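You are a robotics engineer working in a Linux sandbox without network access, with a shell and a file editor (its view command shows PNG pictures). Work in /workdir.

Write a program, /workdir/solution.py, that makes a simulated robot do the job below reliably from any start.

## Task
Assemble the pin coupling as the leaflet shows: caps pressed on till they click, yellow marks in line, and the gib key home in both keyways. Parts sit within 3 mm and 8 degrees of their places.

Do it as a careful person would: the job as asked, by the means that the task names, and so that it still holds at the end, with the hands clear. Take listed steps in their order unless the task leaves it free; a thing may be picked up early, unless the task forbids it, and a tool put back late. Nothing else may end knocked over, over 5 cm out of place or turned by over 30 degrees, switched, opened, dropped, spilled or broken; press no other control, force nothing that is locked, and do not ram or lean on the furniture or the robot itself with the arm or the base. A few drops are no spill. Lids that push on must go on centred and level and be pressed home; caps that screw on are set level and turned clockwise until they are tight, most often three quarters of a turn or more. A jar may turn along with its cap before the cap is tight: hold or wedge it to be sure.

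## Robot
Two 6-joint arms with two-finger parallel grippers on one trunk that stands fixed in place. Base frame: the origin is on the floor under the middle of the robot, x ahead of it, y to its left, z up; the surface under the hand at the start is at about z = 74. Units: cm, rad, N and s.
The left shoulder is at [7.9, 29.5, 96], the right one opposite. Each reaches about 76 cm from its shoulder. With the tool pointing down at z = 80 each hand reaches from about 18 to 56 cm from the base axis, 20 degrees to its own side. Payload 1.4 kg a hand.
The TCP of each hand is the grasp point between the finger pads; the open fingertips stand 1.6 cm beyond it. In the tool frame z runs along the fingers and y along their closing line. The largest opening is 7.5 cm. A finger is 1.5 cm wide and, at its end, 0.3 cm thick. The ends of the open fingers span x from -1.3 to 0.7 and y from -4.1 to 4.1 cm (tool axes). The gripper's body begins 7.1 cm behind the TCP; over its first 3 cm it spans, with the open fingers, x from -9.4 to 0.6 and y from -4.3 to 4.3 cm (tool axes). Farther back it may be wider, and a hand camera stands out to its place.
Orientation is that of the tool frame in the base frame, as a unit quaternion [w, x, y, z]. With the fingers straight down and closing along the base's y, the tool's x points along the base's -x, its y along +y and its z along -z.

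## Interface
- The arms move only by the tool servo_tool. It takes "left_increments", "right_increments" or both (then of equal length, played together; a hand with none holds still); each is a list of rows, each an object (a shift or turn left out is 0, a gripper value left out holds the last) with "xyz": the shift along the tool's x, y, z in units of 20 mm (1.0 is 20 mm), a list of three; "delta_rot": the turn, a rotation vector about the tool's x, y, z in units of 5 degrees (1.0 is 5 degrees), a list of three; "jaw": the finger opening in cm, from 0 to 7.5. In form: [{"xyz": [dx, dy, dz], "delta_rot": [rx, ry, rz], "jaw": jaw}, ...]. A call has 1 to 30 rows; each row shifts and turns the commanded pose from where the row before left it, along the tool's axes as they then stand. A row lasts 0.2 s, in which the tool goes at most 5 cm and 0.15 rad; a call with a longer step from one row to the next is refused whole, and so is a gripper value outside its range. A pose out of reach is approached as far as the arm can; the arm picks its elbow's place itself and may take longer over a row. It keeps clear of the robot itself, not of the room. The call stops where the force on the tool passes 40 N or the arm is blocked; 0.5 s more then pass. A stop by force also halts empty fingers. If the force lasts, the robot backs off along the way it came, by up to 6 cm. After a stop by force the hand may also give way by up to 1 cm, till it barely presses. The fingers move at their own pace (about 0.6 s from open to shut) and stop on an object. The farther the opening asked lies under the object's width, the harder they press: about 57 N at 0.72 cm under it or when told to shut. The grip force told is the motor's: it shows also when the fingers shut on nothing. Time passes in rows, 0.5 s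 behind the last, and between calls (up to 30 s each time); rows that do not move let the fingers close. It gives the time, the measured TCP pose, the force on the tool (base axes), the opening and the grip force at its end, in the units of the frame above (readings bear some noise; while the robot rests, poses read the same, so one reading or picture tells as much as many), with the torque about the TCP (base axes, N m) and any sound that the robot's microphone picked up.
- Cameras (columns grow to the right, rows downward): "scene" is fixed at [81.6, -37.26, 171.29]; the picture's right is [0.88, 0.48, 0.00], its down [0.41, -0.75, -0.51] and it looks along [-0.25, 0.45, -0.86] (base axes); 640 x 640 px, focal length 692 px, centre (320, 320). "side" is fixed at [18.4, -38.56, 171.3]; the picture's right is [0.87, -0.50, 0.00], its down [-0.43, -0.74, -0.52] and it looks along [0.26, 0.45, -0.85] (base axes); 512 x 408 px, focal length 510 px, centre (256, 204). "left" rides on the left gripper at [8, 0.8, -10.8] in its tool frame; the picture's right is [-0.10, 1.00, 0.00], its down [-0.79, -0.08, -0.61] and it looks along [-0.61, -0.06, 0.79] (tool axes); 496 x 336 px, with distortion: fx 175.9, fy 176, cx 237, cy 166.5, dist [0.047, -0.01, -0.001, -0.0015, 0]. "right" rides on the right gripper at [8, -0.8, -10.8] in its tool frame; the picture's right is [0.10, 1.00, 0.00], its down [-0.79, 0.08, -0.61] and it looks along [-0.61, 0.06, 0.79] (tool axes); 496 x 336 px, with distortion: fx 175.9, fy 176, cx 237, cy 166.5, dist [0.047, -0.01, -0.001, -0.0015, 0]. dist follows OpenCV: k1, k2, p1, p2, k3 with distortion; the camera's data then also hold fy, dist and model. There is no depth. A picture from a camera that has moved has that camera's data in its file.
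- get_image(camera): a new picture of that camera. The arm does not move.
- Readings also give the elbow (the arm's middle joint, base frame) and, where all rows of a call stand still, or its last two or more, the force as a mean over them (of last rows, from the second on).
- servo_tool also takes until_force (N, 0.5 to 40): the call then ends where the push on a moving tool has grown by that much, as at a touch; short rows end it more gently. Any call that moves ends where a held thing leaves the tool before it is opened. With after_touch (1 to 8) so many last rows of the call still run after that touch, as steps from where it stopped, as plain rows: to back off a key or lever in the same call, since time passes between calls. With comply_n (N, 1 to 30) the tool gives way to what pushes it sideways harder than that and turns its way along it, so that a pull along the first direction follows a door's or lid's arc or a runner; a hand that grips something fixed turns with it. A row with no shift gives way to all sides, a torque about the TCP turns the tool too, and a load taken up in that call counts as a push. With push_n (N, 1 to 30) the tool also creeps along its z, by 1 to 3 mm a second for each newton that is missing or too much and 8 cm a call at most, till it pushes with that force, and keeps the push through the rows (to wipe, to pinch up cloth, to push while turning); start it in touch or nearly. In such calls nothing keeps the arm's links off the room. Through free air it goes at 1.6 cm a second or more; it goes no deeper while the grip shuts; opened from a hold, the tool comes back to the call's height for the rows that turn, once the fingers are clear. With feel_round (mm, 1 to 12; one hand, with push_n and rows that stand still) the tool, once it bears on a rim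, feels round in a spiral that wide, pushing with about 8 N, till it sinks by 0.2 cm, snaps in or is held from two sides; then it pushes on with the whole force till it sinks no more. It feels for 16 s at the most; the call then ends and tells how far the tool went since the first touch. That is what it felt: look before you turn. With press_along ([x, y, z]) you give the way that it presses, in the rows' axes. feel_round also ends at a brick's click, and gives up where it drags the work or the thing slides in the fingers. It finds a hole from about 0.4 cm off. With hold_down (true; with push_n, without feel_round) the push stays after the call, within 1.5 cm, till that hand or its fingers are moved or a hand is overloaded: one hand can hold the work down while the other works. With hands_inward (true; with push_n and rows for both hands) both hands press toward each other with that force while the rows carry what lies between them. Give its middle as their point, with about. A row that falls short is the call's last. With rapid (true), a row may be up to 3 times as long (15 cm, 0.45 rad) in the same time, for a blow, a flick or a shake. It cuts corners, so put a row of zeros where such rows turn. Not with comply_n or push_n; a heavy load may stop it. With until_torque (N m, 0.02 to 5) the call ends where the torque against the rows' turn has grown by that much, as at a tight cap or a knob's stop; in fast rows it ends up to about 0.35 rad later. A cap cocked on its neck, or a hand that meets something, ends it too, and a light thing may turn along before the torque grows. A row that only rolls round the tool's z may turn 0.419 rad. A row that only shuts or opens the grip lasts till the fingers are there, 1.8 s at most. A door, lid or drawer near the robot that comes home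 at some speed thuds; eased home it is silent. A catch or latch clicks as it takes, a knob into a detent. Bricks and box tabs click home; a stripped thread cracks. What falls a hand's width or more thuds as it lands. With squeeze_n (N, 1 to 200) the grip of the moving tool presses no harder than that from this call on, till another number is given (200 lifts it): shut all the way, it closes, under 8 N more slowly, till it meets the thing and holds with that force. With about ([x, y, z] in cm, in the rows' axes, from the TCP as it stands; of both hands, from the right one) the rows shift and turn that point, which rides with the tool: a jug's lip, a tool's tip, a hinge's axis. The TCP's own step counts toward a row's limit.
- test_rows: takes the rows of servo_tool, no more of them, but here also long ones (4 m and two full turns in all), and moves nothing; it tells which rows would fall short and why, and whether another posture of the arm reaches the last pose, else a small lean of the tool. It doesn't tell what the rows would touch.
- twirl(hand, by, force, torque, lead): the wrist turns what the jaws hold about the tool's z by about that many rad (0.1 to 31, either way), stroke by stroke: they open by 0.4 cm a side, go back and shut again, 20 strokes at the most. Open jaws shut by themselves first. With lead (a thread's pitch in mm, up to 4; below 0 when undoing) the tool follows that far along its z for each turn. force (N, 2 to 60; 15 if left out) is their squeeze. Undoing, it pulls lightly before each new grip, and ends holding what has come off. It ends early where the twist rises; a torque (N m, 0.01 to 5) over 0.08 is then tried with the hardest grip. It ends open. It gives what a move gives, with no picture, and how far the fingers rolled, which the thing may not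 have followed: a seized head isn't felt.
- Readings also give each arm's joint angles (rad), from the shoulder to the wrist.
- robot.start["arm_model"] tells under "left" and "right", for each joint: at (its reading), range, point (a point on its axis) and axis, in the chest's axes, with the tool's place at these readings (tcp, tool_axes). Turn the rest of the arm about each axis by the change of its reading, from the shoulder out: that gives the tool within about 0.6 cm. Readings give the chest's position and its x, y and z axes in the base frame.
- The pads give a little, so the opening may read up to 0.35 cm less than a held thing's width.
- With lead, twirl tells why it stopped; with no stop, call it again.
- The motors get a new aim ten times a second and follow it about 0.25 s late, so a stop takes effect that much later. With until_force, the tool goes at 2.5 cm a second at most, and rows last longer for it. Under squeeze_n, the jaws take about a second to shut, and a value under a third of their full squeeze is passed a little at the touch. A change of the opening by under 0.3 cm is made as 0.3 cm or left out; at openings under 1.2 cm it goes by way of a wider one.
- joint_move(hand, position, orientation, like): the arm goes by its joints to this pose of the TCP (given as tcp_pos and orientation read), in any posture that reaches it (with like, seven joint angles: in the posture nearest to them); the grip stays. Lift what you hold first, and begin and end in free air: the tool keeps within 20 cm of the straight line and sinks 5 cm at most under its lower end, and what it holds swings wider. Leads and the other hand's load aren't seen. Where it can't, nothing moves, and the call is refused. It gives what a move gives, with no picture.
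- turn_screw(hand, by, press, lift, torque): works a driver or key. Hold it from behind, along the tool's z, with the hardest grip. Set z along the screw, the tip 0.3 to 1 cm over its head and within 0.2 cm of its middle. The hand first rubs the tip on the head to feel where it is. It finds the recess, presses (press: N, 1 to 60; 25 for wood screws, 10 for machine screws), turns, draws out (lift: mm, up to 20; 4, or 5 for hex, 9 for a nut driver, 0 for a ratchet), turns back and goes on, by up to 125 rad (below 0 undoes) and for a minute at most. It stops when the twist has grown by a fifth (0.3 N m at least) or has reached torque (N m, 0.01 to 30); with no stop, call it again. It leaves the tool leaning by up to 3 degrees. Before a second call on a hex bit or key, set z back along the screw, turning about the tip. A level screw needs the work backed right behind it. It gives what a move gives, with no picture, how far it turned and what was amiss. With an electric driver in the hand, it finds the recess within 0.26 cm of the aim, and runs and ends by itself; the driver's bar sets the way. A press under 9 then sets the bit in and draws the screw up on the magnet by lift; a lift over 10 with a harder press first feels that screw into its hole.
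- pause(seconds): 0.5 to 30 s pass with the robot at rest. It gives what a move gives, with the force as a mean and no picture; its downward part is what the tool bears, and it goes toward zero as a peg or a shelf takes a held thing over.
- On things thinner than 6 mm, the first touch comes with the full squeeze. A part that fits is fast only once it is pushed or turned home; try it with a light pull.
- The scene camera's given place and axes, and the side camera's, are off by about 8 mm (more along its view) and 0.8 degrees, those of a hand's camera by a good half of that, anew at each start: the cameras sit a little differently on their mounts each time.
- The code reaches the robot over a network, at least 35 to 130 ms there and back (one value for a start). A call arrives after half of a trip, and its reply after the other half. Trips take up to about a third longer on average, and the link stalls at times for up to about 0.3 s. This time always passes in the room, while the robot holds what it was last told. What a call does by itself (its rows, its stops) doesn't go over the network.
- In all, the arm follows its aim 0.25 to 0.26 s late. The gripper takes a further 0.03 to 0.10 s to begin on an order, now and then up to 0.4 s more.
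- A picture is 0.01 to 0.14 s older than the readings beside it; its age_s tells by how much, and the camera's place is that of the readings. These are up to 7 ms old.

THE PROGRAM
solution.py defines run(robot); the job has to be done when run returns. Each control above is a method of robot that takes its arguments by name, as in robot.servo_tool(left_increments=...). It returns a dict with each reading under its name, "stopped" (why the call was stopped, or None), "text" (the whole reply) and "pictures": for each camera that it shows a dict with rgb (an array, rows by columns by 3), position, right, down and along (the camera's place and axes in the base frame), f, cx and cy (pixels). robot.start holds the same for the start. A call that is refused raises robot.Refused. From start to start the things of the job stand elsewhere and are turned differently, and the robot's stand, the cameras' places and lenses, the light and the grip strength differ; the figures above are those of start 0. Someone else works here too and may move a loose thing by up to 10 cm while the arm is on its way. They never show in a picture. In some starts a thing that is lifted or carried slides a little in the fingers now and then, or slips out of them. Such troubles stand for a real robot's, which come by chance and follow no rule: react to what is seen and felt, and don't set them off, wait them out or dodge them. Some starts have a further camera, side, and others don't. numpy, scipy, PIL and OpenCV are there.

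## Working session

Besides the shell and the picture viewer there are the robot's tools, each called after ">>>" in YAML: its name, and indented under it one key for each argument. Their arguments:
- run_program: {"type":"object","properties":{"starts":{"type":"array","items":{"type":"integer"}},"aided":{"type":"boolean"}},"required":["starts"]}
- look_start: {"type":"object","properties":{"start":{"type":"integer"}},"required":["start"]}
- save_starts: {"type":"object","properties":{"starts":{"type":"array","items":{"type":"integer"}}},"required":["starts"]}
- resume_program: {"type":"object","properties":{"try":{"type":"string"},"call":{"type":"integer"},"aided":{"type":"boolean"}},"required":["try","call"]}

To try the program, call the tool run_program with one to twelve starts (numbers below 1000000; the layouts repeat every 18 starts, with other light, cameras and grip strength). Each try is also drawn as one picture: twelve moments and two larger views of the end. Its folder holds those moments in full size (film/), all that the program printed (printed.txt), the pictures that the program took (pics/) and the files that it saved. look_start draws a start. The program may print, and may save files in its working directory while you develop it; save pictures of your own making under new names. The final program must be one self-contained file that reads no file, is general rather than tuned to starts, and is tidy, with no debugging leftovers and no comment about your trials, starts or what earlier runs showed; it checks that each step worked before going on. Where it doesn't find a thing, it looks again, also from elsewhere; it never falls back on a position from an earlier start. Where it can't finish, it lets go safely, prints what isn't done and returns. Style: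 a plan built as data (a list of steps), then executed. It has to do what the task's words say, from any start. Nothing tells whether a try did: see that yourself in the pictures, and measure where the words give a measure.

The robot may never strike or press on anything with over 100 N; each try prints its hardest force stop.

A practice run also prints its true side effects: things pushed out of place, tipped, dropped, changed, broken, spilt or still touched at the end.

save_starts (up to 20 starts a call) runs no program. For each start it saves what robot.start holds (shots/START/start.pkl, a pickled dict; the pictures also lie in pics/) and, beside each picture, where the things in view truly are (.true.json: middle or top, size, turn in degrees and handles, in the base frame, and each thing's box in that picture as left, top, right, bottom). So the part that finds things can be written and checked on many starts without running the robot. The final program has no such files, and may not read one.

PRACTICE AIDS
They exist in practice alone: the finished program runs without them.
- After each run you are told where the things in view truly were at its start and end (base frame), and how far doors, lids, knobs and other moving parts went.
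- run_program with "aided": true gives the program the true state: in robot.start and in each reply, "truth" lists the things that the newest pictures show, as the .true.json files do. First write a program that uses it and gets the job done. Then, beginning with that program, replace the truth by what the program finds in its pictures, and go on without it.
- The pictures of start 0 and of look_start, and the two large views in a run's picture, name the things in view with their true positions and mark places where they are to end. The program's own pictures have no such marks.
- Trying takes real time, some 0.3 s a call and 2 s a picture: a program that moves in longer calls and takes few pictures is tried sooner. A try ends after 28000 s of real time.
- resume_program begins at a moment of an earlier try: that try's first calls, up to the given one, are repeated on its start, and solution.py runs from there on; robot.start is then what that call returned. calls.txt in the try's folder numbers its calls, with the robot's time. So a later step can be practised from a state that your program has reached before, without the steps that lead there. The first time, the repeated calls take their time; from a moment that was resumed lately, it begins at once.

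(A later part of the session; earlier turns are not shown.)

```bash
cd /workdir && cat p/72_search.py
```

```text
# ---------------------------------------------------------------- finding things

NOTHING = 0.0, None, None, None
SNUG = spread_of(0.1, 0.1, 0.1, 1, 1, 1)
LEAST_FILL = 0.2
TURNS = np.radians(np.arange(0, 360, 4))
GRID = np.stack(np.meshgrid(np.arange(10, 110), np.arange(-90, 90), TABLE, indexing="ij"), -1)[:, :, 0]


def best_match(plan, inner, outer, yaws):
    """How well and where on a map of the GRID one box stands out from a larger one; each has a middle x and half sizes."""
    x, y = np.mgrid[-30:31, -30:31].astype(np.float32)
    found = []
    for yaw in np.radians(yaws):
        u, v = x * math.cos(yaw) + y * math.sin(yaw), y * math.cos(yaw) - x * math.sin(yaw)
        under, around = (ramp(length - abs(u - at), -0.5, 0.5) * ramp(width - abs(v), -0.5, 0.5) for at, length, width in (inner, outer))
        around -= under
        match = cv2.filter2D(plan, -1, under / under.sum() - around / around.sum(), borderType=cv2.BORDER_CONSTANT)
        found.append((match.max(), pose(GRID[np.unravel_index(match.argmax(), match.shape)], turn(yaw * Z))))
    return max(found, key=first)


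def resting(kind, middle, tilt, yaw, ground):
    """The pose of a thing at rest on the ground with its middle over that point."""
    R = turn(yaw * Z) @ turn(tilt * Y)
    return pose(np.r_[(middle - R @ kind.shape.middle)[:2], ground - (kind.shape.corners @ R[2]).min()], R)


def is_upright(T):
    return T[2, 2] > math.cos(rad(28))


def lies_flat(kind, T):
    return min(abs(deg(angle_between(T[:3, 2], Z)) - abs(tilt)) for tilt in kind.rests) < 0.6


def rarity(kind, T):
    """The merit by which a pose has to be better than an upright one to be taken instead."""
    return 0.06 * (T[2, 2] < 0.99) + 0.1 * (not lies_flat(kind, T))


@dataclass(eq=False)
class Seat:
    """A place for a part: a pose in a parent frame."""
    parent: Frame
    local: np.ndarray
    rims: tuple = ()       # how high over its place the part is at each rim that it passes on its way in
    bite: float = 0.0      # and when it has caught, so that it may be pressed
    force: float = 0.0     # with which it has to be pressed home
    clicks: bool = False
    lean: float = 0.0      # by which the part has room to lean in it

    @property
    def T(self):
        return self.parent.T @ self.local if self.parent else self.local

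    @property
    def depth(self):
        return max(self.rims, default=0.0)

    def over(self, height):
        return self.T @ pose(height * Z) if self.rims else shifted(self.T, height * Z)

    def turned(self, angle):
        return replace(self, local=self.local @ spun(angle))

    def leant(self, share=1.0):
        """The place of a part that leans back by a share of its room. Leaning forward, the key is hard to grip."""
        pivot = pose(self.depth / 2 * Z)
        return replace(self, local=self.local @ pivot @ pose(R=turn(share * self.lean * X)) @ inv(pivot))

    def leanings(self):
        return [self.leant(share) for share in ((1, 0, -1) if self.lean else (0,))]

    def heights(self):
        """The places of a part that has stuck on its way in."""
        return [replace(self, local=self.local @ pose(height * Z), rims=(max(self.depth - height, 0.0),))
                for height in np.arange(0.4, self.depth + 0.1, 0.2)]


def sockets_for(scene, kind, but=None):
    """The free places in the racks where such a part can stand."""
    seats = [Seat(rack, pose((x, 0, z)), (depth,), depth - 0.3, lean=rad(leans[kind.name]))
             for rack in scene.all(*RACKS) for x, z, depth, leans in rack.kind.sockets if kind.name in leans]
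    return [seat for seat in seats if set(scene.near(carry(seat.T, kind.shape.middle), 1.5)) <= {but}]


def keyway_scores(view, shaft, blockers):
    """For each of the TURNS of a shaft that was fitted in a picture, how much of its keyway then shows."""
    T = view.shown(view.seen[shaft])
    T = T @ spun(-azimuth(T[:3, 0]))
    plain, scores = view.outline(PLAIN_SHAFT, T, blockers, 0.7), np.zeros(len(TURNS))
    top = plain.points[:, 2] > 6.1
    for i, angle in enumerate(TURNS if top.sum() >= 8 else ()):
        line = view.outline(KEYWAY, T @ spun(angle), blockers, 0.8)
        if len(line.uv):
            own = ((cdist(line.uv, plain.uv) > 1.5) | (abs(line.normals @ plain.normals.T) < 0.8)).all(1)
            scores[i] = 0.8 * (view.support(line) - 0.25) @ (own * np.where(line.points[:, 2] > 6.19, 1, 0.1))
        rim, gap = view.support(plain)[top], unit(plain.points[top, :2]) @ spun(angle)[:2, 1] > 0.955
        scores[i] += 0.7 * (rim.mean() - rim[gap]).sum()
    return scores


class Volume:
    """The space round a point over some ground: how surely pictures show a part's colour there, and the room that it has."""

    def __init__(self, search, kind, point, ground):
        self.kind, self.point, self.ground, self.step = kind, point, ground, 0.07 * (1 + kind.shape.radius)
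        self.corner = np.r_[point[:2] - 22 * self.step, ground - 0.3]
        grid = self.corner + self.step * np.moveaxis(np.mgrid[:45, :45, :24], 0, -1)
        self.votes = search.votes(kind, grid.reshape(-1, 45, 3)).reshape(grid.shape[:3])
        self.gaps = search.gaps(grid.reshape(-1, 3)).reshape(grid.shape[:3])
        self.points = np.vstack([kind.shape.skin, kind.shape.core[:len(kind.shape.skin)]]) - kind.shape.middle

    def fill(self, middles, turns, leaning=False):
        """How well the part fills what the pictures show, up to 1, for some places of its middle and turns."""
        at = np.moveaxis(middles[:, None] + self.points @ turns.transpose(0, 2, 1) - self.corner, -1, 0) / self.step
        gap = map_coordinates(self.gaps, at, order=1, cval=4).min(1)
        return map_coordinates(self.votes, at, order=1, cval=-1).mean(1) - np.maximum(-0.1 - gap, 0) - leaning * np.maximum(gap, 0)

    def placed(self, rows):
        """The middles and turns for rows of x, y, tilt and yaw."""
        turns = Rotation.from_euler("yz", rows[:, 2:], degrees=True).as_matrix()
        return np.c_[rows[:, :2], self.ground + ((self.kind.shape.middle - self.kind.shape.corners) @ turns[:, 2].T).max(0)], turns

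    def climb(self, start, spread, tries):
        """The row about a start that fills best."""
        rng, fine = np.random.default_rng(0), np.minimum(spread, (0.5, 0.5, 12, 25))
        rows = start + rng.normal(size=(tries, 4)) * spread
        for share in (0.6, 0.35, 0.2, 0.1, 0):
            best = rows[np.argsort(-self.fill(*self.placed(rows), spread[2] > 0))[:12]]
            rows = np.vstack([best, np.repeat(best, 12, 0) + share * fine * rng.normal(size=(144, 4))])
        return best[0]

    def poses(self):
        """The best poses for each way to rest or to lean, with either end ahead."""
        radius = self.kind.shape.radius
        for tilt, leaning in product(self.kind.rests, (0, 1) if self.gaps[11:-11, 11:-11, 3:].min() < 0.5 else (0,)):
            wide, turning = 0.4 * radius + 0.2, bool(tilt % 180 or leaning)
            rows = [self.climb(np.r_[self.point[:2], tilt, 0], (wide, wide, 20 * leaning, 180 * turning), 1200)]
            if tilt % 180 and not self.kind.two_way:
                other_end = np.r_[rows[0][:2], math.copysign(180, tilt) - rows[0][2] if leaning else tilt, rows[0][3] + 180]
                rows.append(self.climb(other_end, (0.4, 0.4, 8 * leaning, 8), 200))
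            for middle, R in zip(*self.placed(np.array(rows))):
                yield pose(middle - R @ self.kind.shape.middle, R)


class Search:
    """Finds what is missing from the scene in some pictures. A thing that is in question counts as missing."""

    def __init__(self, scene, views, in_question=None):
        self.scene, self.views, self.thing, self.masks = scene, views, in_question, {}

    @property
    def known(self):
        return [thing for thing in self.scene.things if thing is not self.thing]

    def blockers(self, view, kind, T):
        return self.scene.blockers(view, kind.shape, T, self.thing)

    def gaps(self, points):
        """How far each of some points is from the known things; the leaflet counts as a little larger."""
        middle = points.mean(0)
        reach = norm(points - middle, axis=1).max() + 4
        return np.min([np.full(len(points), 4.0)] + [thing.kind.shape.distance(carry(inv(thing.T), points)) - 1.5 * (thing.kind is LEAFLET)
                      for thing in self.known if norm(thing.middle - middle) < thing.kind.shape.radius + reach], axis=0)

    def can_rest(self, kind, T):
        """Whether such a thing at T keeps out of the known things, and has one to lean on if it leans."""
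        return -0.3 < self.gaps(carry(T, kind.shape.core)).min() < (math.inf if lies_flat(kind, T) else 0.9)

    def cover(self, view, things, robot=False):
        """The mask of some things, and of the robot."""
        key = view, robot, self.scene.belief.stamp, *things
        if key not in self.masks:
            placed = [(thing.kind.shape, thing.T) for thing in things] + view.robot_shapes() * robot
            self.masks = dict(list(self.masks.items())[-60:] + [(key, view.paint(placed, 2) * np.int16(ONE))])
        return self.masks[key]

    def unexplained(self, view, uv):
        """How surely some pixels show something that isn't known yet."""
        return view.read(view.colours["any"], uv) * (1 - view.read(self.cover(view, self.scene.things, True), uv))

    def alike(self, view, kind):
        """The mask of the known things on which a kind's colour shows."""
        return self.cover(view, [thing for thing in self.known if kind.colour in thing.kind.shows])

    def votes(self, kind, points):
        """How surely the nearest pictures show an unknown thing of a kind's colour at some rows of points, from -1 to 1."""
        middle, votes = points.mean((0, 1)), 0.0
        views = sorted((view for view in self.views if view.shows(view.pixels(middle))), key=lambda view: -view.scale(middle))[:6]
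        for view in views:
            uv, reach = view.pixels(points), norm(points - middle, axis=2).max()
            vote = (2 * view.read(view.colours[kind.colour], uv) - 1) * (1 - view.read(self.alike(view, kind), uv)) * view.shows(uv)
            behind = view.read(self.cover(view, self.known, True), uv) * vote != 0
            vote[behind] *= view.sees(points[behind], [(shape, T) for shape, T in self.scene.placed(self.thing) + view.robot_shapes()
                                                       if shape.may_hide(T, view.eye, middle, reach)])
            votes += vote * view.scale(middle) / sum(view.scale(middle) for view in views)
        return votes

    def spots(self, view, colour, covers, thinnest, thickest):
        """The middles of patches of a colour, beside some things, whose half widths lie in a range."""
        mask = (view.colours[colour] - self.cover(view, covers, True) > ONE / 2).astype(np.uint8)
        _, labels, stats, _ = cv2.connectedComponentsWithStats(1 - mask, connectivity=4)
        depth = cv2.distanceTransform(mask | (stats[labels, 4] < 300), cv2.DIST_L2, 5)
        depth = cv2.GaussianBlur(depth, (0, 0), 0.8)
        uv = np.argwhere((depth >= cv2.dilate(depth, np.ones((7, 7)))) & (depth > 1))[:, ::-1]
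        found, around = [], np.linspace(0, 2 * math.pi, 24, endpoint=False)
        for u, v in sorted(uv, key=lambda at: -depth[at[1], at[0]]):
            p = view.on_plane((u, v), TABLE + 1)[0]
            half = depth[v, u] / view.scale(p)
            rim = (u, v) + (2 * depth[v, u] + 3) * np.c_[np.cos(around), np.sin(around)]
            if (15 < p[0] < 90 and abs(p[1]) < 70 and thinnest < half < thickest
                    and view.read(view.colours[colour], rim).min() < 0.3
                    and all(math.hypot(u - a, v - b) > 2.5 * depth[b, a] for a, b in found)):
                found.append((u, v))
                yield np.array([u, v], float), half

    def merit(self, view, kind, T, fit=None):
        """How well a picture bears out such a thing at T, from about 0 to 2, and how much that counts."""
        shape, shown = kind.shape, view.shown(fit) if fit else T
        blockers = self.blockers(view, kind, T)
        line = view.outline(shape, T, blockers, 2.0, shown)
        core = view.pixels(carry(shown, shape.core[view.sees(carry(T, shape.core), blockers)]))
        if len(line.uv) < 8 or len(core) < 15:
            return 0.0, 0.0
        share = {name: view.read(colour, core).mean() for name, colour in view.colours.items()}
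        fill = ramp(share["any"], 0.1, 0.7) * ramp(share[kind.colour], 0.05, 0.35)
        hull = cv2.convexHull(view.pixels(carry(shown, shape.corners)).astype(np.float32))[:, 0]
        rim = np.vstack([hull + s * (np.roll(hull, 1, 0) - hull) for s in (0.17, 0.5, 0.83)])
        lengths = np.tile(norm(np.roll(hull, 1, 0) - hull, axis=1), 3)
        out = np.tile(unit(hull - np.roll(hull, 1, 0))[:, ::-1] * (1, -1), (3, 1))
        halo = self.unexplained(view, rim + 3 * out) @ lengths / lengths.sum()
        if kind.colour == "grey":
            warmth, around = (view.read(view.colours["warmth"], uv) for uv in (core, rim + 4 * out))
            warmer = ramp(np.median(warmth) - max(np.percentile(around, 35), -0.04), 0.04, 0.13)
            fill = max(fill, warmer * ramp(share["any"] - share["grey"], 0.5, 0.1)) * ramp(3 * share["red"] + share["tan"], 0.7, 0.3)
        edges = view.agreement(line, blur=0.6) / shape.contrast
        merit = edges + fill * (1 - view.read(self.alike(view, kind), core).mean() * ramp(edges, 0.42, 0.2)) - halo
        if kind.mark and view.sees(carry(T, [kind.mark]), blockers)[0]:
            merit += 0.5 * (view.read(view.colours["tan"], view.pixels(carry(shown, kind.mark) + np.c_[disc(0.3, 0.3), np.zeros(5)])).max() - 1)
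        for z, up, holed in kind.ends:
            face = np.c_[np.vstack([disc(0.15, 0.15), 0.55 * unit(disc(1.5, 1)[[0, 1, 2, 3, 5, 6, 7, 8]])]), np.full(13, z)]
            wide = up * unit(carry(inv(shown), view.eye) - z * Z)[2] * view.scale(T[:3, 3])
            if wide > 2 and view.sees(carry(T, face), blockers).all():
                middle, ring = np.split(view.read(view.tones, view.pixels(carry(shown, face)))[:, 0], [5])
                merit -= 0.4 * ramp(wide, 2, 5) * abs(ramp(1 - middle.mean() / np.median(ring), 0.1, 0.35) - holed)
        return merit, line.share ** 2 * min(view.scale(T[:3, 3]) / 6, 2) ** 2

    def joint_merit(self, kind, T):
        """The mean merit of a pose in all pictures."""
        merits = []
        for view in self.views:
            line = view.outline(kind.shape, T, self.blockers(view, kind, T), 2.5)
            at = view.sweep(T, line, spread_of(0.12, 0.12, 0.12, 0, 0, 0))[0] if len(line.uv) >= 8 else None
            merits.append((0.0, 0.0) if at is None else self.merit(view, kind, at))
        merits, weights = np.array(merits).T
        return merits @ weights / (weights.sum() + 0.03)

    def fitted(self, kind, T, spread, source=None):
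        """The mean merit of a thing fitted near T in each picture, and its pose in the best picture with that picture.
        If T was found in one of them, the other cameras may be off from that one."""
        found = [(0.03, 0.0, T, None)]
        for view in self.views:
            apart = 2 * spread_in(inv(T) @ source.frame.T, source.frame.doubt(view.frame)) if source else 0
            fit = view.fit(kind.shape, T, spread + apart, self.blockers(view, kind, T))
            if fit:
                merit, weight = self.merit(view, kind, fit.T, fit)
                found.append((weight, merit, fit.T, view))
        weights, merits = np.array([entry[:2] for entry in found]).T
        return merits @ weights / weights.sum(), *found[np.argmax(weights * merits)][2:]

    def guesses(self, view, kind, uv, tilt):
        """The poses of such a thing, resting at a tilt, whose edges suit a spot best."""
        ranked, height = [], carry(resting(kind, np.zeros(3), rad(tilt), 0, 0), kind.shape.middle)[2]
        for ground in self.scene.grounds(view, uv, height) if kind.holds else [TABLE]:
            for yaw in np.radians(np.arange(0, 360, 10 if kind.mark else 20) if tilt % 180 or kind.mark else [0]):
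                T = resting(kind, view.on_plane(uv, ground + height)[0], rad(tilt), yaw, ground)
                line = view.outline(kind.shape, T, self.blockers(view, kind, T), 3.0)
                if len(line.uv) >= 6:
                    T, score = view.sweep(T, line, level_spread(T, 0.25 * kind.shape.radius + 0.2, 0))
                    ranked.append((score * line.share ** 0.3, T))
        fits = [view.fit(kind.shape, T, level_spread(T, 0.4, 6), self.blockers(view, kind, T))
                for _, T in sorted(ranked, key=first)[-8 if kind.mark else -3:]]
        rated = [(self.merit(view, kind, fit.T, fit)[0], fit.T) for fit in fits if fit and self.can_rest(kind, fit.T)]
        return [T for merit, T in rated if merit > max([DOUBTFUL_MERIT] + [other - 0.2 for other, _ in rated])]

    def standing(self, view, kind, uv):
        """The upright pose for a spot that all pictures bear out best: their merit, the kind, the pose and the picture."""
        return max([(self.fitted(kind, T, SNUG, view)[0], kind, T, view) for T in self.guesses(view, kind, uv, 0)],
                   key=first, default=NOTHING)

    def anyhow(self, view, kind, uv, rivals):
        """A list of the same for a part that may also lie or lean, with some rival poses and their pictures."""
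        rays = {ground: np.array([view.on_plane(uv + disc(2, 2), ground + height) for height in (0.2, 0.5, 0.9, 1.4)])
                for ground in self.scene.grounds(view, uv, 0.6)}
        volumes = [Volume(self, kind, ray.mean((0, 1)), ground) for ground, ray in rays.items() if np.max(self.votes(kind, ray)) > LEAST_FILL]

        def fill(T):
            return max(volume.fill(carry(T, [kind.shape.middle]), T[None, :3, :3])[0] for volume in volumes)

        poses = [T for volume in volumes for T in volume.poses() if self.can_rest(kind, T) and fill(T) > LEAST_FILL]
        if not poses:
            return []
        fullest = max(poses, key=fill)
        middle, sources = carry(fullest, kind.shape.middle), sorted(self.views, key=lambda other: -self.merit(other, kind, fullest)[1])[:3]
        poses = [(T, sources[0]) for T in poses] + [(T, source) for source in sources for tilt in kind.rests if tilt
                                                    for T in self.guesses(source, kind, source.pixels(middle), tilt)]
        return [(self.fitted(kind, T, SNUG, source)[0] - rarity(kind, T) + min(fill(T) - fill(fullest), 0), kind, T, source)
                for T, source in rivals + [entry for entry in poses if fill(entry[0]) > fill(fullest) - 0.2]]

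    def explain(self, view, uv, kinds):
        """Adds the thing that accounts best for a spot, if one does, and returns it. Unless that is sure, more is tried."""
        uprights = [kind for kind in kinds if 0 in kind.rests]
        best = merit, kind, T, _ = max([NOTHING] + [self.standing(view, kind, uv) for kind in uprights], key=first)
        if DOUBTFUL_MERIT < merit < SURE_MERIT:
            for other in sorted((other for other in self.views if other is not view), key=lambda other: self.merit(other, kind, T)[1])[-2:]:
                best = max([best] + [self.standing(other, each, other.pixels(carry(T, kind.shape.middle))) for each in uprights], key=first)
        unsure = best[0] < SURE_MERIT or best[1] is CENTRING or self.scene.upset
        found = [entry for kind in kinds if unsure and not kind.mark for entry in self.anyhow(view, kind, uv, [best[2:]] * (kind is best[1]))]
        merit, kind, T, view = max(found + [best] * all(entry[1] is not best[1] for entry in found), key=first)
        if kind and merit > (LEAST_MERIT if is_upright(T) else DOUBTFUL_MERIT) and all(norm(carry(T, kind.shape.middle) - point) > 1.5 for point in self.scene.empty):
            thing = self.admit(kind, T, level_spread(T, 1.5, 6, *(() if lies_flat(kind, T) else (7, 0.25))), merit, view)
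            thing.checked = not self.scene.upset and all(entry[2][2, 2] > 0.99 for entry in found if entry[0] > merit - 0.2)
            return thing
        return None

    def admit(self, kind, T, spread, merit, source=None):
        """Adds a thing. One that lies is held to where it was found, since its highlights would draw a loose fit aside."""
        thing = self.scene.add(kind, T, spread)
        thing.merit = merit
        if not is_upright(T):
            found = level_spread(T, 1 / source.scale(thing.middle), 3, 2, 0.12)
            self.scene.belief.absorb(thing.rates_from(source.frame), np.linalg.inv(found), np.zeros(6))
        for view in sorted(self.views, key=lambda other: other is not source):
            self.scene.sight(view, thing, level_spread(T, 0.1, 6) if view is source else None)
        return thing

    def find(self, kinds, thinnest, thickest, colour="any"):
        """Looks for some kinds of things on the table or, by their colour, also on other things."""
        for view in self.views if self.scene.lacks(kinds) else ():
            def covers():
                return [thing for thing in self.scene.things if colour in ("any", *thing.kind.shows)]

            for uv, half in list(self.spots(view, colour, covers(), thinnest, thickest)):
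                if self.scene.lacks(kinds) and view.read(self.cover(view, covers(), True), uv + disc(4, 1)).mean() < 0.8:
                    patch = uv + disc(math.ceil(half * view.scale(view.on_plane(uv, TABLE)[0])), 1)
                    self.explain(view, uv, [kind for kind in kinds if view.read(view.colours[kind.colour], patch).mean() > 0.25])

    def find_table(self):
        """Finds the table's ends, and the leaflet as the place of its size where no picture shows the table."""
        bare = np.zeros(GRID.shape[:2], np.float32)
        for view in self.views:
            uv = view.pixels(GRID)
            bare = np.maximum(bare, view.shows(uv) * (1 - view.read(view.colours["any"], uv)))
        wide = GRID[0, (bare > 0.8).sum(0) > 12, 1]
        self.scene.ends, self.scene.bare = (wide.min() + 1, wide.max() - 1), GRID[bare > 0.8]
        match, T = best_match(-bare, (6, 6, 21.2), (4.5, 7.5, 24), range(-99, 100, 3))
        if match > 0.5:
            self.admit(LEAFLET, T, level_spread(T, 1.5, 2), SURE_MERIT)

    def wood_map(self):
        """For each point of the GRID, how surely the pictures show unknown wood just over it, from -1 to 1."""
        votes, weights = 0.0, 1.0
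        for view in self.views:
            uv = view.pixels(GRID + 1.1 * Z)
            free = view.shows(uv) * (1 - view.read(self.cover(view, self.scene.things, True), uv))
            weight = free * (view.f[0] / norm(GRID - view.eye, axis=-1)) ** 2
            votes, weights = votes + weight * (2 * view.read(view.colours["tan"], uv) - 1), weights + weight
        return (votes / weights).astype(np.float32)

    def find_racks(self):
        """Finds where the missing racks stand, and then which is which."""
        kinds, places = self.scene.lacks(RACKS), []
        for rack in self.scene.all(*kinds):
            self.scene.forget(rack)
        plan = self.wood_map()
        for _ in kinds:
            match, T = best_match(plan, (0, 9.5, 2.4), (0, 12.5, 4.0), range(0, 180, 3))
            plan[(abs(carry(inv(T), GRID)[..., :2]) < (10.5, 3.2)).all(-1)] = 0
            places += [T] * bool(match > 0.6)
        fits = [{kind: max((self.fitted(kind, T @ V, level_spread(T, 0.6, 3)) for V in (pose(), spun(math.pi))), key=first) for kind in kinds}
                for T in places]
        order = max(permutations(kinds, len(places)), key=lambda order: sum(fit[kind][0] for fit, kind in zip(fits, order)))
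        for fit, kind in zip(fits, order):
            merit, T, view = fit[kind]
            if merit > GOOD_MERIT:
                self.admit(kind, T, level_spread(T, 0.6, 2), merit, view)

    def best_of(self, kind, places):
        return max([(self.joint_merit(kind, place.T), place) for place in places], key=first, default=(0.0, None))

    def find_at(self, kind, choices):
        """Looks for parts of a kind, for one in each of some lists of places."""
        for merit, place in sorted((self.best_of(kind, places) for places in choices), key=first, reverse=True):
            spread = (0.25, 12, 2 + deg(place.lean) / 6, 0.03) if kind is KEY else (0.25, 3, 0.15, 0.03)
            if merit > DOUBTFUL_MERIT and self.scene.lacks([kind]):
                merit, T, view = self.fitted(kind, place.T, level_spread(place.T, *spread))
                if merit > GOOD_MERIT:
                    thing = self.admit(kind, T, level_spread(T, *spread), merit, view)
                    thing.depth, thing.checked = place.depth, True

    def find_in_racks(self, kind):
        sockets = [socket for socket in sockets_for(self.scene, kind) if not socket.lean or self.joint_merit(kind, socket.T) > 0.35]
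        turns = TURNS[::4] if kind.keyed else [0]
        self.find_at(kind, [[place for angle in turns for place in socket.turned(angle).leanings()] for socket in sockets])

    def worth(self):
        """The mean merit in the pictures of the thing in question, and how much that counts."""
        thing = self.thing
        merits, weights = np.array([self.merit(view, thing.kind, thing.T, view.seen.get(thing)) for view in self.views]).T
        return merits @ weights / (weights.sum() + 1e-6), weights.sum()

    def review(self, things):
        """Forgets those of some things that the pictures show not to be there."""
        for thing in things:
            merit, weight = Search(self.scene, self.views, thing).worth()
            if weight > 0.3 and merit < POOR_MERIT:
                self.scene.forget(thing)
            elif weight > 0.3:
                thing.merit = merit

    def find_all(self):
        self.review([thing for thing in self.scene.things if thing.state == "loose" or thing.kind in RACKS])
        for kind, seat in self.scene.begun:
            if self.scene.lacks([kind]) and not set(self.scene.near(carry(seat.T, kind.shape.middle), 2.5)) & set(self.scene.all(kind)):
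                self.find_at(kind, [[seat] + seat.heights()])
        self.find([BASE, UPPER], 2, 9)
        if not self.scene.all(LEAFLET):
            self.find_table()
        self.find_racks()
        for kind in self.scene.lacks(PARTS):
            self.find_in_racks(kind)
        self.find([SHAFT, CENTRING, PIN, BUFFER, CAP, *self.scene.lacks([WASHER, KEY])], 0.2, 2)
        for kind in PARTS[1:]:
            self.find([kind], 0.25, 2, kind.colour)
        for thing in [thing for thing in self.scene.things if thing.state == "loose" and thing.merit < FAIR_MERIT]:
            if not self.scene.lacks([thing.kind]):
                self.scene.forget(thing)
            else:
                self.review([thing])
```

```bash
cd /workdir && cat p/70_scene.py p/84_lookout.py
```

```text
# ---------------------------------------------------------------- the scene

FAIR_RATE, GOOD_RATE, FINGER_RATE, MOST_SURPRISE = 0.23, 0.35, 0.6, 30
POOR_MERIT, DOUBTFUL_MERIT, LEAST_MERIT, GOOD_MERIT = 0.6, 0.75, 0.9, 1.0
CLEAR_MERIT, FAIR_MERIT, SURE_MERIT = 1.15, 1.25, 1.7


class Scene:
    """The things and the hands, kept up to date from pictures."""

    def __init__(self, robot):
        self.robot, self.belief, self.things, self.table_colours = robot, Belief(), [], {}
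        self.ends = (-56.0, 56.0)     # how far the table is known to go to the right and to the left
        self.bare = np.zeros((0, 3))  # points at which the table's top was seen
        self.lost = []                # and near which parts went missing
        self.upset = False            # whether any has so far
        self.empty = []               # points at which a close look showed no part
        self.shunned = []             # hands and tool poses with which the present step went wrong
        self.begun = []               # kinds and seats: where that step may have left a part
        self.hands = {name: Hand(self.belief, name, robot.start) for name in SIDES}
        self.cameras = {name: hand.camera for name, hand in self.hands.items()}
        for name, picture in robot.start["pictures"].items():
            if name not in self.cameras:
                axes = Rotation.from_matrix(np.c_[picture["right"], picture["down"], picture["along"]])
                self.cameras[name] = Frame(self.belief, pose(picture["position"], axes.as_matrix()),
                                           spread_of(0.7, 0.7, 1.3, 0.7, 0.7, 0.7))

    def all(self, *kinds):
        return [thing for thing in self.things if thing.kind in kinds]

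    def doubts(self, thing):
        """How many reasons there are not to count on a thing."""
        troubles = sum(norm(T[:3, 3] - thing.middle) < 3 for _, T in self.shunned) * (thing.state == "loose")
        return 0 if thing.state in ("held", "seated") else troubles + (thing.merit < FAIR_MERIT)

    def lacks(self, kinds):
        return [kind for kind in kinds if sum(not self.doubts(thing) for thing in self.all(kind)) < kind.count]

    def add(self, kind, local, spread, parent=None):
        self.things.append(Thing(self.belief, kind, local, spread, parent))
        return self.things[-1]

    def on(self, thing):
        return [other for other in self.things if other.parent is thing]

    def forget(self, thing):
        for other in self.on(thing):
            other.attach(None)
        self.things.remove(thing)
        self.belief.drop(thing)

    def racks_under(self, thing):
        return [rack for rack in self.all(*RACKS) if rack.kind.shape.distance(carry(inv(rack.T), [thing.T[:3, 3]]))[0] < 0.5]

    def lose(self, thing):
        """Forgets a part that isn't where it was, with the rack that it stood in and all that is on that."""
        racks = set(self.racks_under(thing))
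        self.lost.append(np.r_[thing.middle[:2], TABLE + 1])
        self.upset = True
        for other in [other for other in self.things if other is thing or racks & set(self.racks_under(other))]:
            self.forget(other)

    def failures(self, hand, T):
        """How often the present step has gone wrong with a hand about a pose."""
        return sum(math.exp(-norm((T - there)[:3, 3] / 4) ** 2 - norm((T - there)[:3, :3] / 0.5) ** 2)
                   for who, there in self.shunned if who is hand)

    def ground_at(self, point):
        """The height of the large things' top at a point."""
        heights = [TABLE]
        for thing in self.all(UPPER, *FIXTURES):
            over = carry(inv(thing.T), [[*point[:2], TABLE + 50]])
            for solid in thing.kind.shape.solids:
                near, far = solid.span(over, -Z[None], 0)
                heights += [TABLE + 50 - near[0]] * bool(far[0] > near[0])
        return max(heights)

    def grounds(self, view, uv, height):
        """The heights of the surfaces on which a thing may stand whose middle, that high over them, shows there."""
        levels = TABLE + np.array([0, PLATE_TOP, 1.17, 1.4, 2.0, FLANGE_TOP, FLANGE_TOP + 2.4])
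        return [z for z in levels if any(abs(self.ground_at(p) - z) < 0.11 for p in view.on_plane(uv + disc(3, 3), z + height))]

    def placed(self, but=None):
        return [(thing.kind.shape, thing.T) for thing in self.things if thing is not but]

    def picture(self, camera, picture=None, keep=False):
        """Takes a picture. One to keep gets a frame of its own, which stays when the hand moves on."""
        frame = self.cameras[camera]
        view = View(picture or self.robot.get_image(camera=camera)["pictures"][camera], frame.copy() if keep else frame)
        shapes = [(hand.shape, hand.T) for hand in self.hands.values()]
        shapes += [(arm_shape(hand.side, hand.true_q), pose()) for name, hand in self.hands.items() if name != camera]
        view.robot = [(shape, inv(view.frame.T) @ T) for shape, T in shapes]
        view.balance(view.paint(shapes + self.placed(), 4), self.table_colours.get(camera))
        self.table_colours[camera] = view.table_colour
        return view

    def blockers(self, view, shape, T, but=None):
        return view.before(shape, T, self.placed(but) + view.robot_shapes())

    def sight(self, view, thing, spread=None):
        """Fits a thing in a picture, within its doubt or a smaller spread, and learns from the fit if it is sound."""
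        shape, A = thing.kind.shape, thing.rates_from(view.frame)
        fit = view.fit(shape, thing.T, A @ self.belief.P @ A.T if spread is None else spread, self.blockers(view, shape, thing.T, thing))
        if fit and fit.rate > (GOOD_RATE if fit.loose else FAIR_RATE) and fit.surprise < MOST_SURPRISE:
            self.belief.absorb(A, fit.H, fit.g)
            view.seen[thing] = fit
        return view.seen.get(thing)

    def sight_fingers(self, view, hand):
        """Learns where a hand's camera sits from its fingers, which at first may be well nearer or farther than told."""
        A = hand.rates_from(view.frame)
        starts = [shifted(hand.T, far * view.frame.T[:3, 2]) for far in ([0] if hand.finger_looks else np.arange(-2.4, 2, 0.6))]
        fits = [(view.fit(hand.shape, T, A @ self.belief.P @ A.T, []), T) for T in starts]
        rate, fit, T = max([(fit.rate, fit, T) for fit, T in fits if fit], key=first, default=(0, None, None))
        if rate > FINGER_RATE:
            self.belief.absorb(A, fit.H, fit.g + fit.H @ twist_of(inv(hand.T) @ T))
            hand.finger_looks += 1

    def mind_slide(self, view, hand):
        """Lets the held part slide up or down in the fingers if the hand's picture fits that clearly better."""
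        thing, shape, slide = hand.held, hand.held.kind.shape, level_spread(hand.held.T, 0.05, 0.5, 0.5, 0.4)
        blockers, spread = self.blockers(view, shape, thing.T, thing), thing.doubt(view.frame)
        stayed, slid = (view.fit(shape, thing.T, spread + more, blockers) for more in (0, slide))
        if stayed and slid and slid.rate > max(GOOD_RATE, stayed.rate + 0.15):
            thing.loosen(slide)
            hand.allow_slip(0.05, 1, 0.1)
            return True
        return False

    def near(self, point, reach):
        return [thing for thing in self.things if thing.kind.holds and norm(thing.middle - point) < reach]

    def look(self, camera, *wanted, keep=False):
        """Takes a picture and learns from the large things in it and from the wanted ones."""
        view, hand = self.picture(camera, keep=keep), self.hands.get(camera)
        if hand and not hand.held and hand.width > 1.2 and hand.finger_looks < 16:
            self.sight_fingers(view, hand)
        if hand and hand.held:
            self.mind_slide(view, hand)
        for thing in dict.fromkeys(self.all(BASE) + self.all(UPPER, *FIXTURES) + list(wanted)):
            if view.shows(view.pixels(carry(thing.T, thing.kind.shape.corners))).any():
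                self.sight(view, thing)
        return view


# ---------------------------------------------------------------- looking round

SURVEY = ((0, 0), (10, 18), (8, 40), (-8, 40), (-10, 20), (-24, 18))     # from the lower half, to each hand's own side
WIDE = ((50, 27), (42, 30), (60, 25), (35, 34), (70, 24))     # a camera's dip in degrees and its distance
CLOSE = ((50, 16), (40, 18), (60, 17), (45, 21), (72, 18), (60, 23), (32, 24))
CAMERA_DIP = rad(52.4)     # of a hand's camera with the fingers straight down
SURE_RATE = 0.55
LEAST_EXPOSURE = 0.4     # of a part in a picture that is to tell whether it is there


def way_of(bearing, dip):
    return np.array([math.cos(bearing) * math.cos(dip), math.sin(bearing) * math.cos(dip), -math.sin(dip)])


def looking_at(hand, point, bearing, dip, distance, over, aside):
    """The tool's pose whose camera sees a point along a bearing and dip, that far off the line to the fingers."""
    R = attitude(bearing + aside, CAMERA_DIP + over - dip)
    return pose(point - distance * way_of(bearing, dip) - R @ hand.camera.local[:3, 3], R)


def viewpoint(room, hand, point, bearing, ways):
    """A free pose from which a hand's camera sees a point along a bearing, or None."""
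    for aside, (dip, distance) in product(np.radians([0, 30, -30]), ways):
        T = looking_at(hand, point, bearing, rad(dip), distance, rad(20), aside)
        if hand.leeway_at(angles_of(hand.side, T)) > 0.08 and room.hand_gap(T, 7.5) > 2:
            return T
    return None


class Lookout:
    """Takes the cameras to where they see what is needed."""

    def __init__(self, scene, motion):
        self.scene, self.motion = scene, motion
        self.fixed = [name for name in scene.cameras if name not in scene.hands]

    def first_look(self):
        pictures = self.scene.robot.start["pictures"]
        views = [self.scene.picture(name, pictures[name]) for name in self.fixed + list(self.scene.hands) if name in pictures]
        Search(self.scene, views).find([BASE, UPPER], 2, 9)

    def go(self, hand, T):
        """Takes an empty hand to a viewpoint. Returns whether it got there."""
        if T is None or hand.held:
            return False
        try:
            self.motion.travel(hand, T, jaw=7.5)
        except Trouble:
            return False
        return True

    @contextmanager
    def album(self):
        """A list for pictures that are kept for a while."""
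        kept = []
        try:
            yield kept
        finally:
            for view in kept:
                self.scene.belief.drop(view.frame)

    def search(self, stops, swing=0.0):
        """Looks at some points, each with a hand, and brings the scene up to date."""
        scene = self.scene
        with self.album() as kept:
            kept += [scene.look(name, keep=True) for name in scene.hands if scene.lost]
            scene.lost.clear()
            for hand, point in stops:
                if self.go(hand, viewpoint(Room(scene), hand, point, azimuth(point - root_of(hand.side)) + swing, WIDE)):
                    kept.append(scene.look(hand.name, *scene.near(point, 15), keep=True))
            self.motion.park_both()
            Search(scene, [scene.look(name, *scene.things) for name in self.fixed] + kept).find_all()

    def survey(self, swing=0.0):
        x, y = self.scene.all(BASE)[0].T[:2, 3] if self.scene.all(BASE) else (50, 0)
        self.search([(hand, np.array([x + dx, y + dy * hand.side, TABLE + 2]))
                     for hand in self.scene.hands.values() for dx, dy in SURVEY], swing)

    def seek_lost(self):
        if self.scene.lost:
            self.search(list(product(self.scene.hands.values(), self.scene.lost)))

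    def confirm(self, hand, thing, doubt=0.0):
        """Looks at a part that a hand has come to, and at what stands round it; all may be off by some doubt."""
        scene = self.scene
        near = [other for other in scene.near(thing.middle, 9) if other.state == "loose"]
        for other in near + scene.racks_under(thing):
            if not other.parent:
                other.loosen(level_spread(other.T, doubt, (20 if other.kind is KEY else 4) * doubt, 0, 0.1 * doubt))
        view = scene.look(hand.name, thing, *near)
        rate = view.seen[thing].rate if thing in view.seen else 0.0
        shows = thing.kind.shape.exposure(thing.T, view.eye, scene.placed(thing)) > LEAST_EXPOSURE
        if shows and (not rate or (rate < SURE_RATE and Search(scene, [view], thing).worth()[0] < GOOD_MERIT)):
            scene.lose(thing)
            raise Trouble(f"the {thing.kind.name} isn't where it was")
        return view

    def circle(self, thing, point, *bearings):
        """Brings a camera close to a point of a part again and again, along bearings as new as can be. Yields its hand."""
        room, others, taken, places = Room(self.scene), self.scene.placed(thing), list(bearings), []
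        for bearing in np.radians(np.arange(0, 360, 30)):
            ways = sorted(CLOSE, key=lambda way: -round(4 * thing.kind.shape.exposure(thing.T, point - way[1] * way_of(bearing, rad(way[0])), others)))
            poses = [(hand, viewpoint(room, hand, point, bearing, ways)) for hand in self.scene.hands.values()]
            places += [(hand, bearing, T, thing.kind.shape.exposure(thing.T, (T @ hand.camera.local)[:3, 3], others))
                       for hand, T in poses if T is not None]

        def worth(place):
            hand, bearing, T, exposure = place
            return exposure * (0.2 + min([1.8] + [abs(wrap(bearing - other)) for other in taken])) - 0.01 * norm((T - hand.T)[:3, 3])

        while places:
            places.sort(key=worth)
            hand, bearing, T, _ = places.pop()
            if self.go(hand, T):
                taken.append(bearing)
                yield hand

    def inspect(self, thing):
        """Looks closely at a part from three sides and finds anew what it is and how it rests."""
        scene, point = self.scene, thing.middle
        with self.album() as kept:
            kept += [scene.look(hand.name, keep=True) for hand in islice(self.circle(thing, point), 3)]
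            if kept:
                scene.forget(thing)
                kinds = [kind for kind in scene.lacks(PARTS) if kind.colour == thing.kind.colour]
                thing = Search(scene, kept).explain(kept[0], kept[0].pixels(point), kinds)
        if not thing:
            scene.empty.append(point)
            scene.lost.append(point)
            raise Trouble("a close look shows no part there")
        thing.checked = True

    def find_keyway(self, shaft):
        """Looks at a standing shaft from several sides until its keyway shows clearly."""
        scores = np.zeros(len(TURNS))
        for hand in islice(self.circle(shaft, carry(shaft.T, (0, 0, 5.5))), 5):
            view = self.confirm(hand, shaft, 0.5)
            scores += keyway_scores(view, shaft, self.scene.blockers(view, SHAFT.shape, shaft.T, shaft))
            if scores.max() > scores[abs(wrap(TURNS - TURNS[scores.argmax()])) > rad(25)].max() + 6:
                break
        off = wrap(TURNS[scores.argmax()] - azimuth(shaft.T[:3, 0]))
        if not shaft.turn_known or abs(off) > rad(12):
            shaft.rebase(spun(off))
            shaft.loosen(spread_of(0, 0, 0, 0, 0, 5))
        shaft.turn_known = True

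    def watch(self, hand, tool, then):
        """Brings the other hand's camera to where it sees the held part from another side, with the tool at a pose."""
        other, room, part = self.motion.other(hand), Room(self.scene), hand.held
        P, balls = tool @ part.local, balls_at(hand, hand.T, tool, then)
        point = carry(P, part.kind.shape.middle)
        ray = unit(point - (tool @ hand.camera.local)[:3, 3])
        blockers = [(hand.shape, tool), (arm_shape(hand.side, angles_of(hand.side, tool)), pose())] + self.scene.placed(part)

        def worth(eye):
            return part.kind.shape.exposure(P, eye, blockers) * (1.05 - (unit(point - eye) @ ray) ** 2)

        ways = [(worth(point - 22 * way_of(bearing, dip)), bearing, dip)
                for bearing in np.radians(np.arange(0, 360, 15)) for dip in np.radians([20, 32, 45, 60])]
        options = sorted([(score / distance, bearing, dip, distance) for score, bearing, dip in ways
                          for distance in (17, 20, 24, 29, 35)], reverse=True)
        eye, (right, down, along) = other.camera.T[:3, 3], carry(inv(other.camera.T), point)
        blockers.append((other.shape, other.T))
        present = (abs(right) < along and -0.7 * along < down < 0.2 * along) * worth(eye) / norm(point - eye)
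        for score, bearing, dip, distance in options:
            if 0.7 * score <= present:
                return
            for over, aside in np.radians([(12, 35), (12, -35), (24, 0), (24, 25), (24, -25), (0, 42), (0, -42)]):
                T = looking_at(other, point, bearing, dip, distance, over, aside)
                if (other.leeway_at(angles_of(other.side, T)) > 0.08 and balls_gap(balls_at(other, T), balls) > ARM_GAP + 1
                        and fingertips(T) > SAFE_HEIGHT - 1 and room.hand_gap(T, other.width) > TRAVEL_GAP):
                    way = find_way(room, other, hand, T, other.width)
                    if way:
                        self.motion.play(other, way)
                        return
                    break
```

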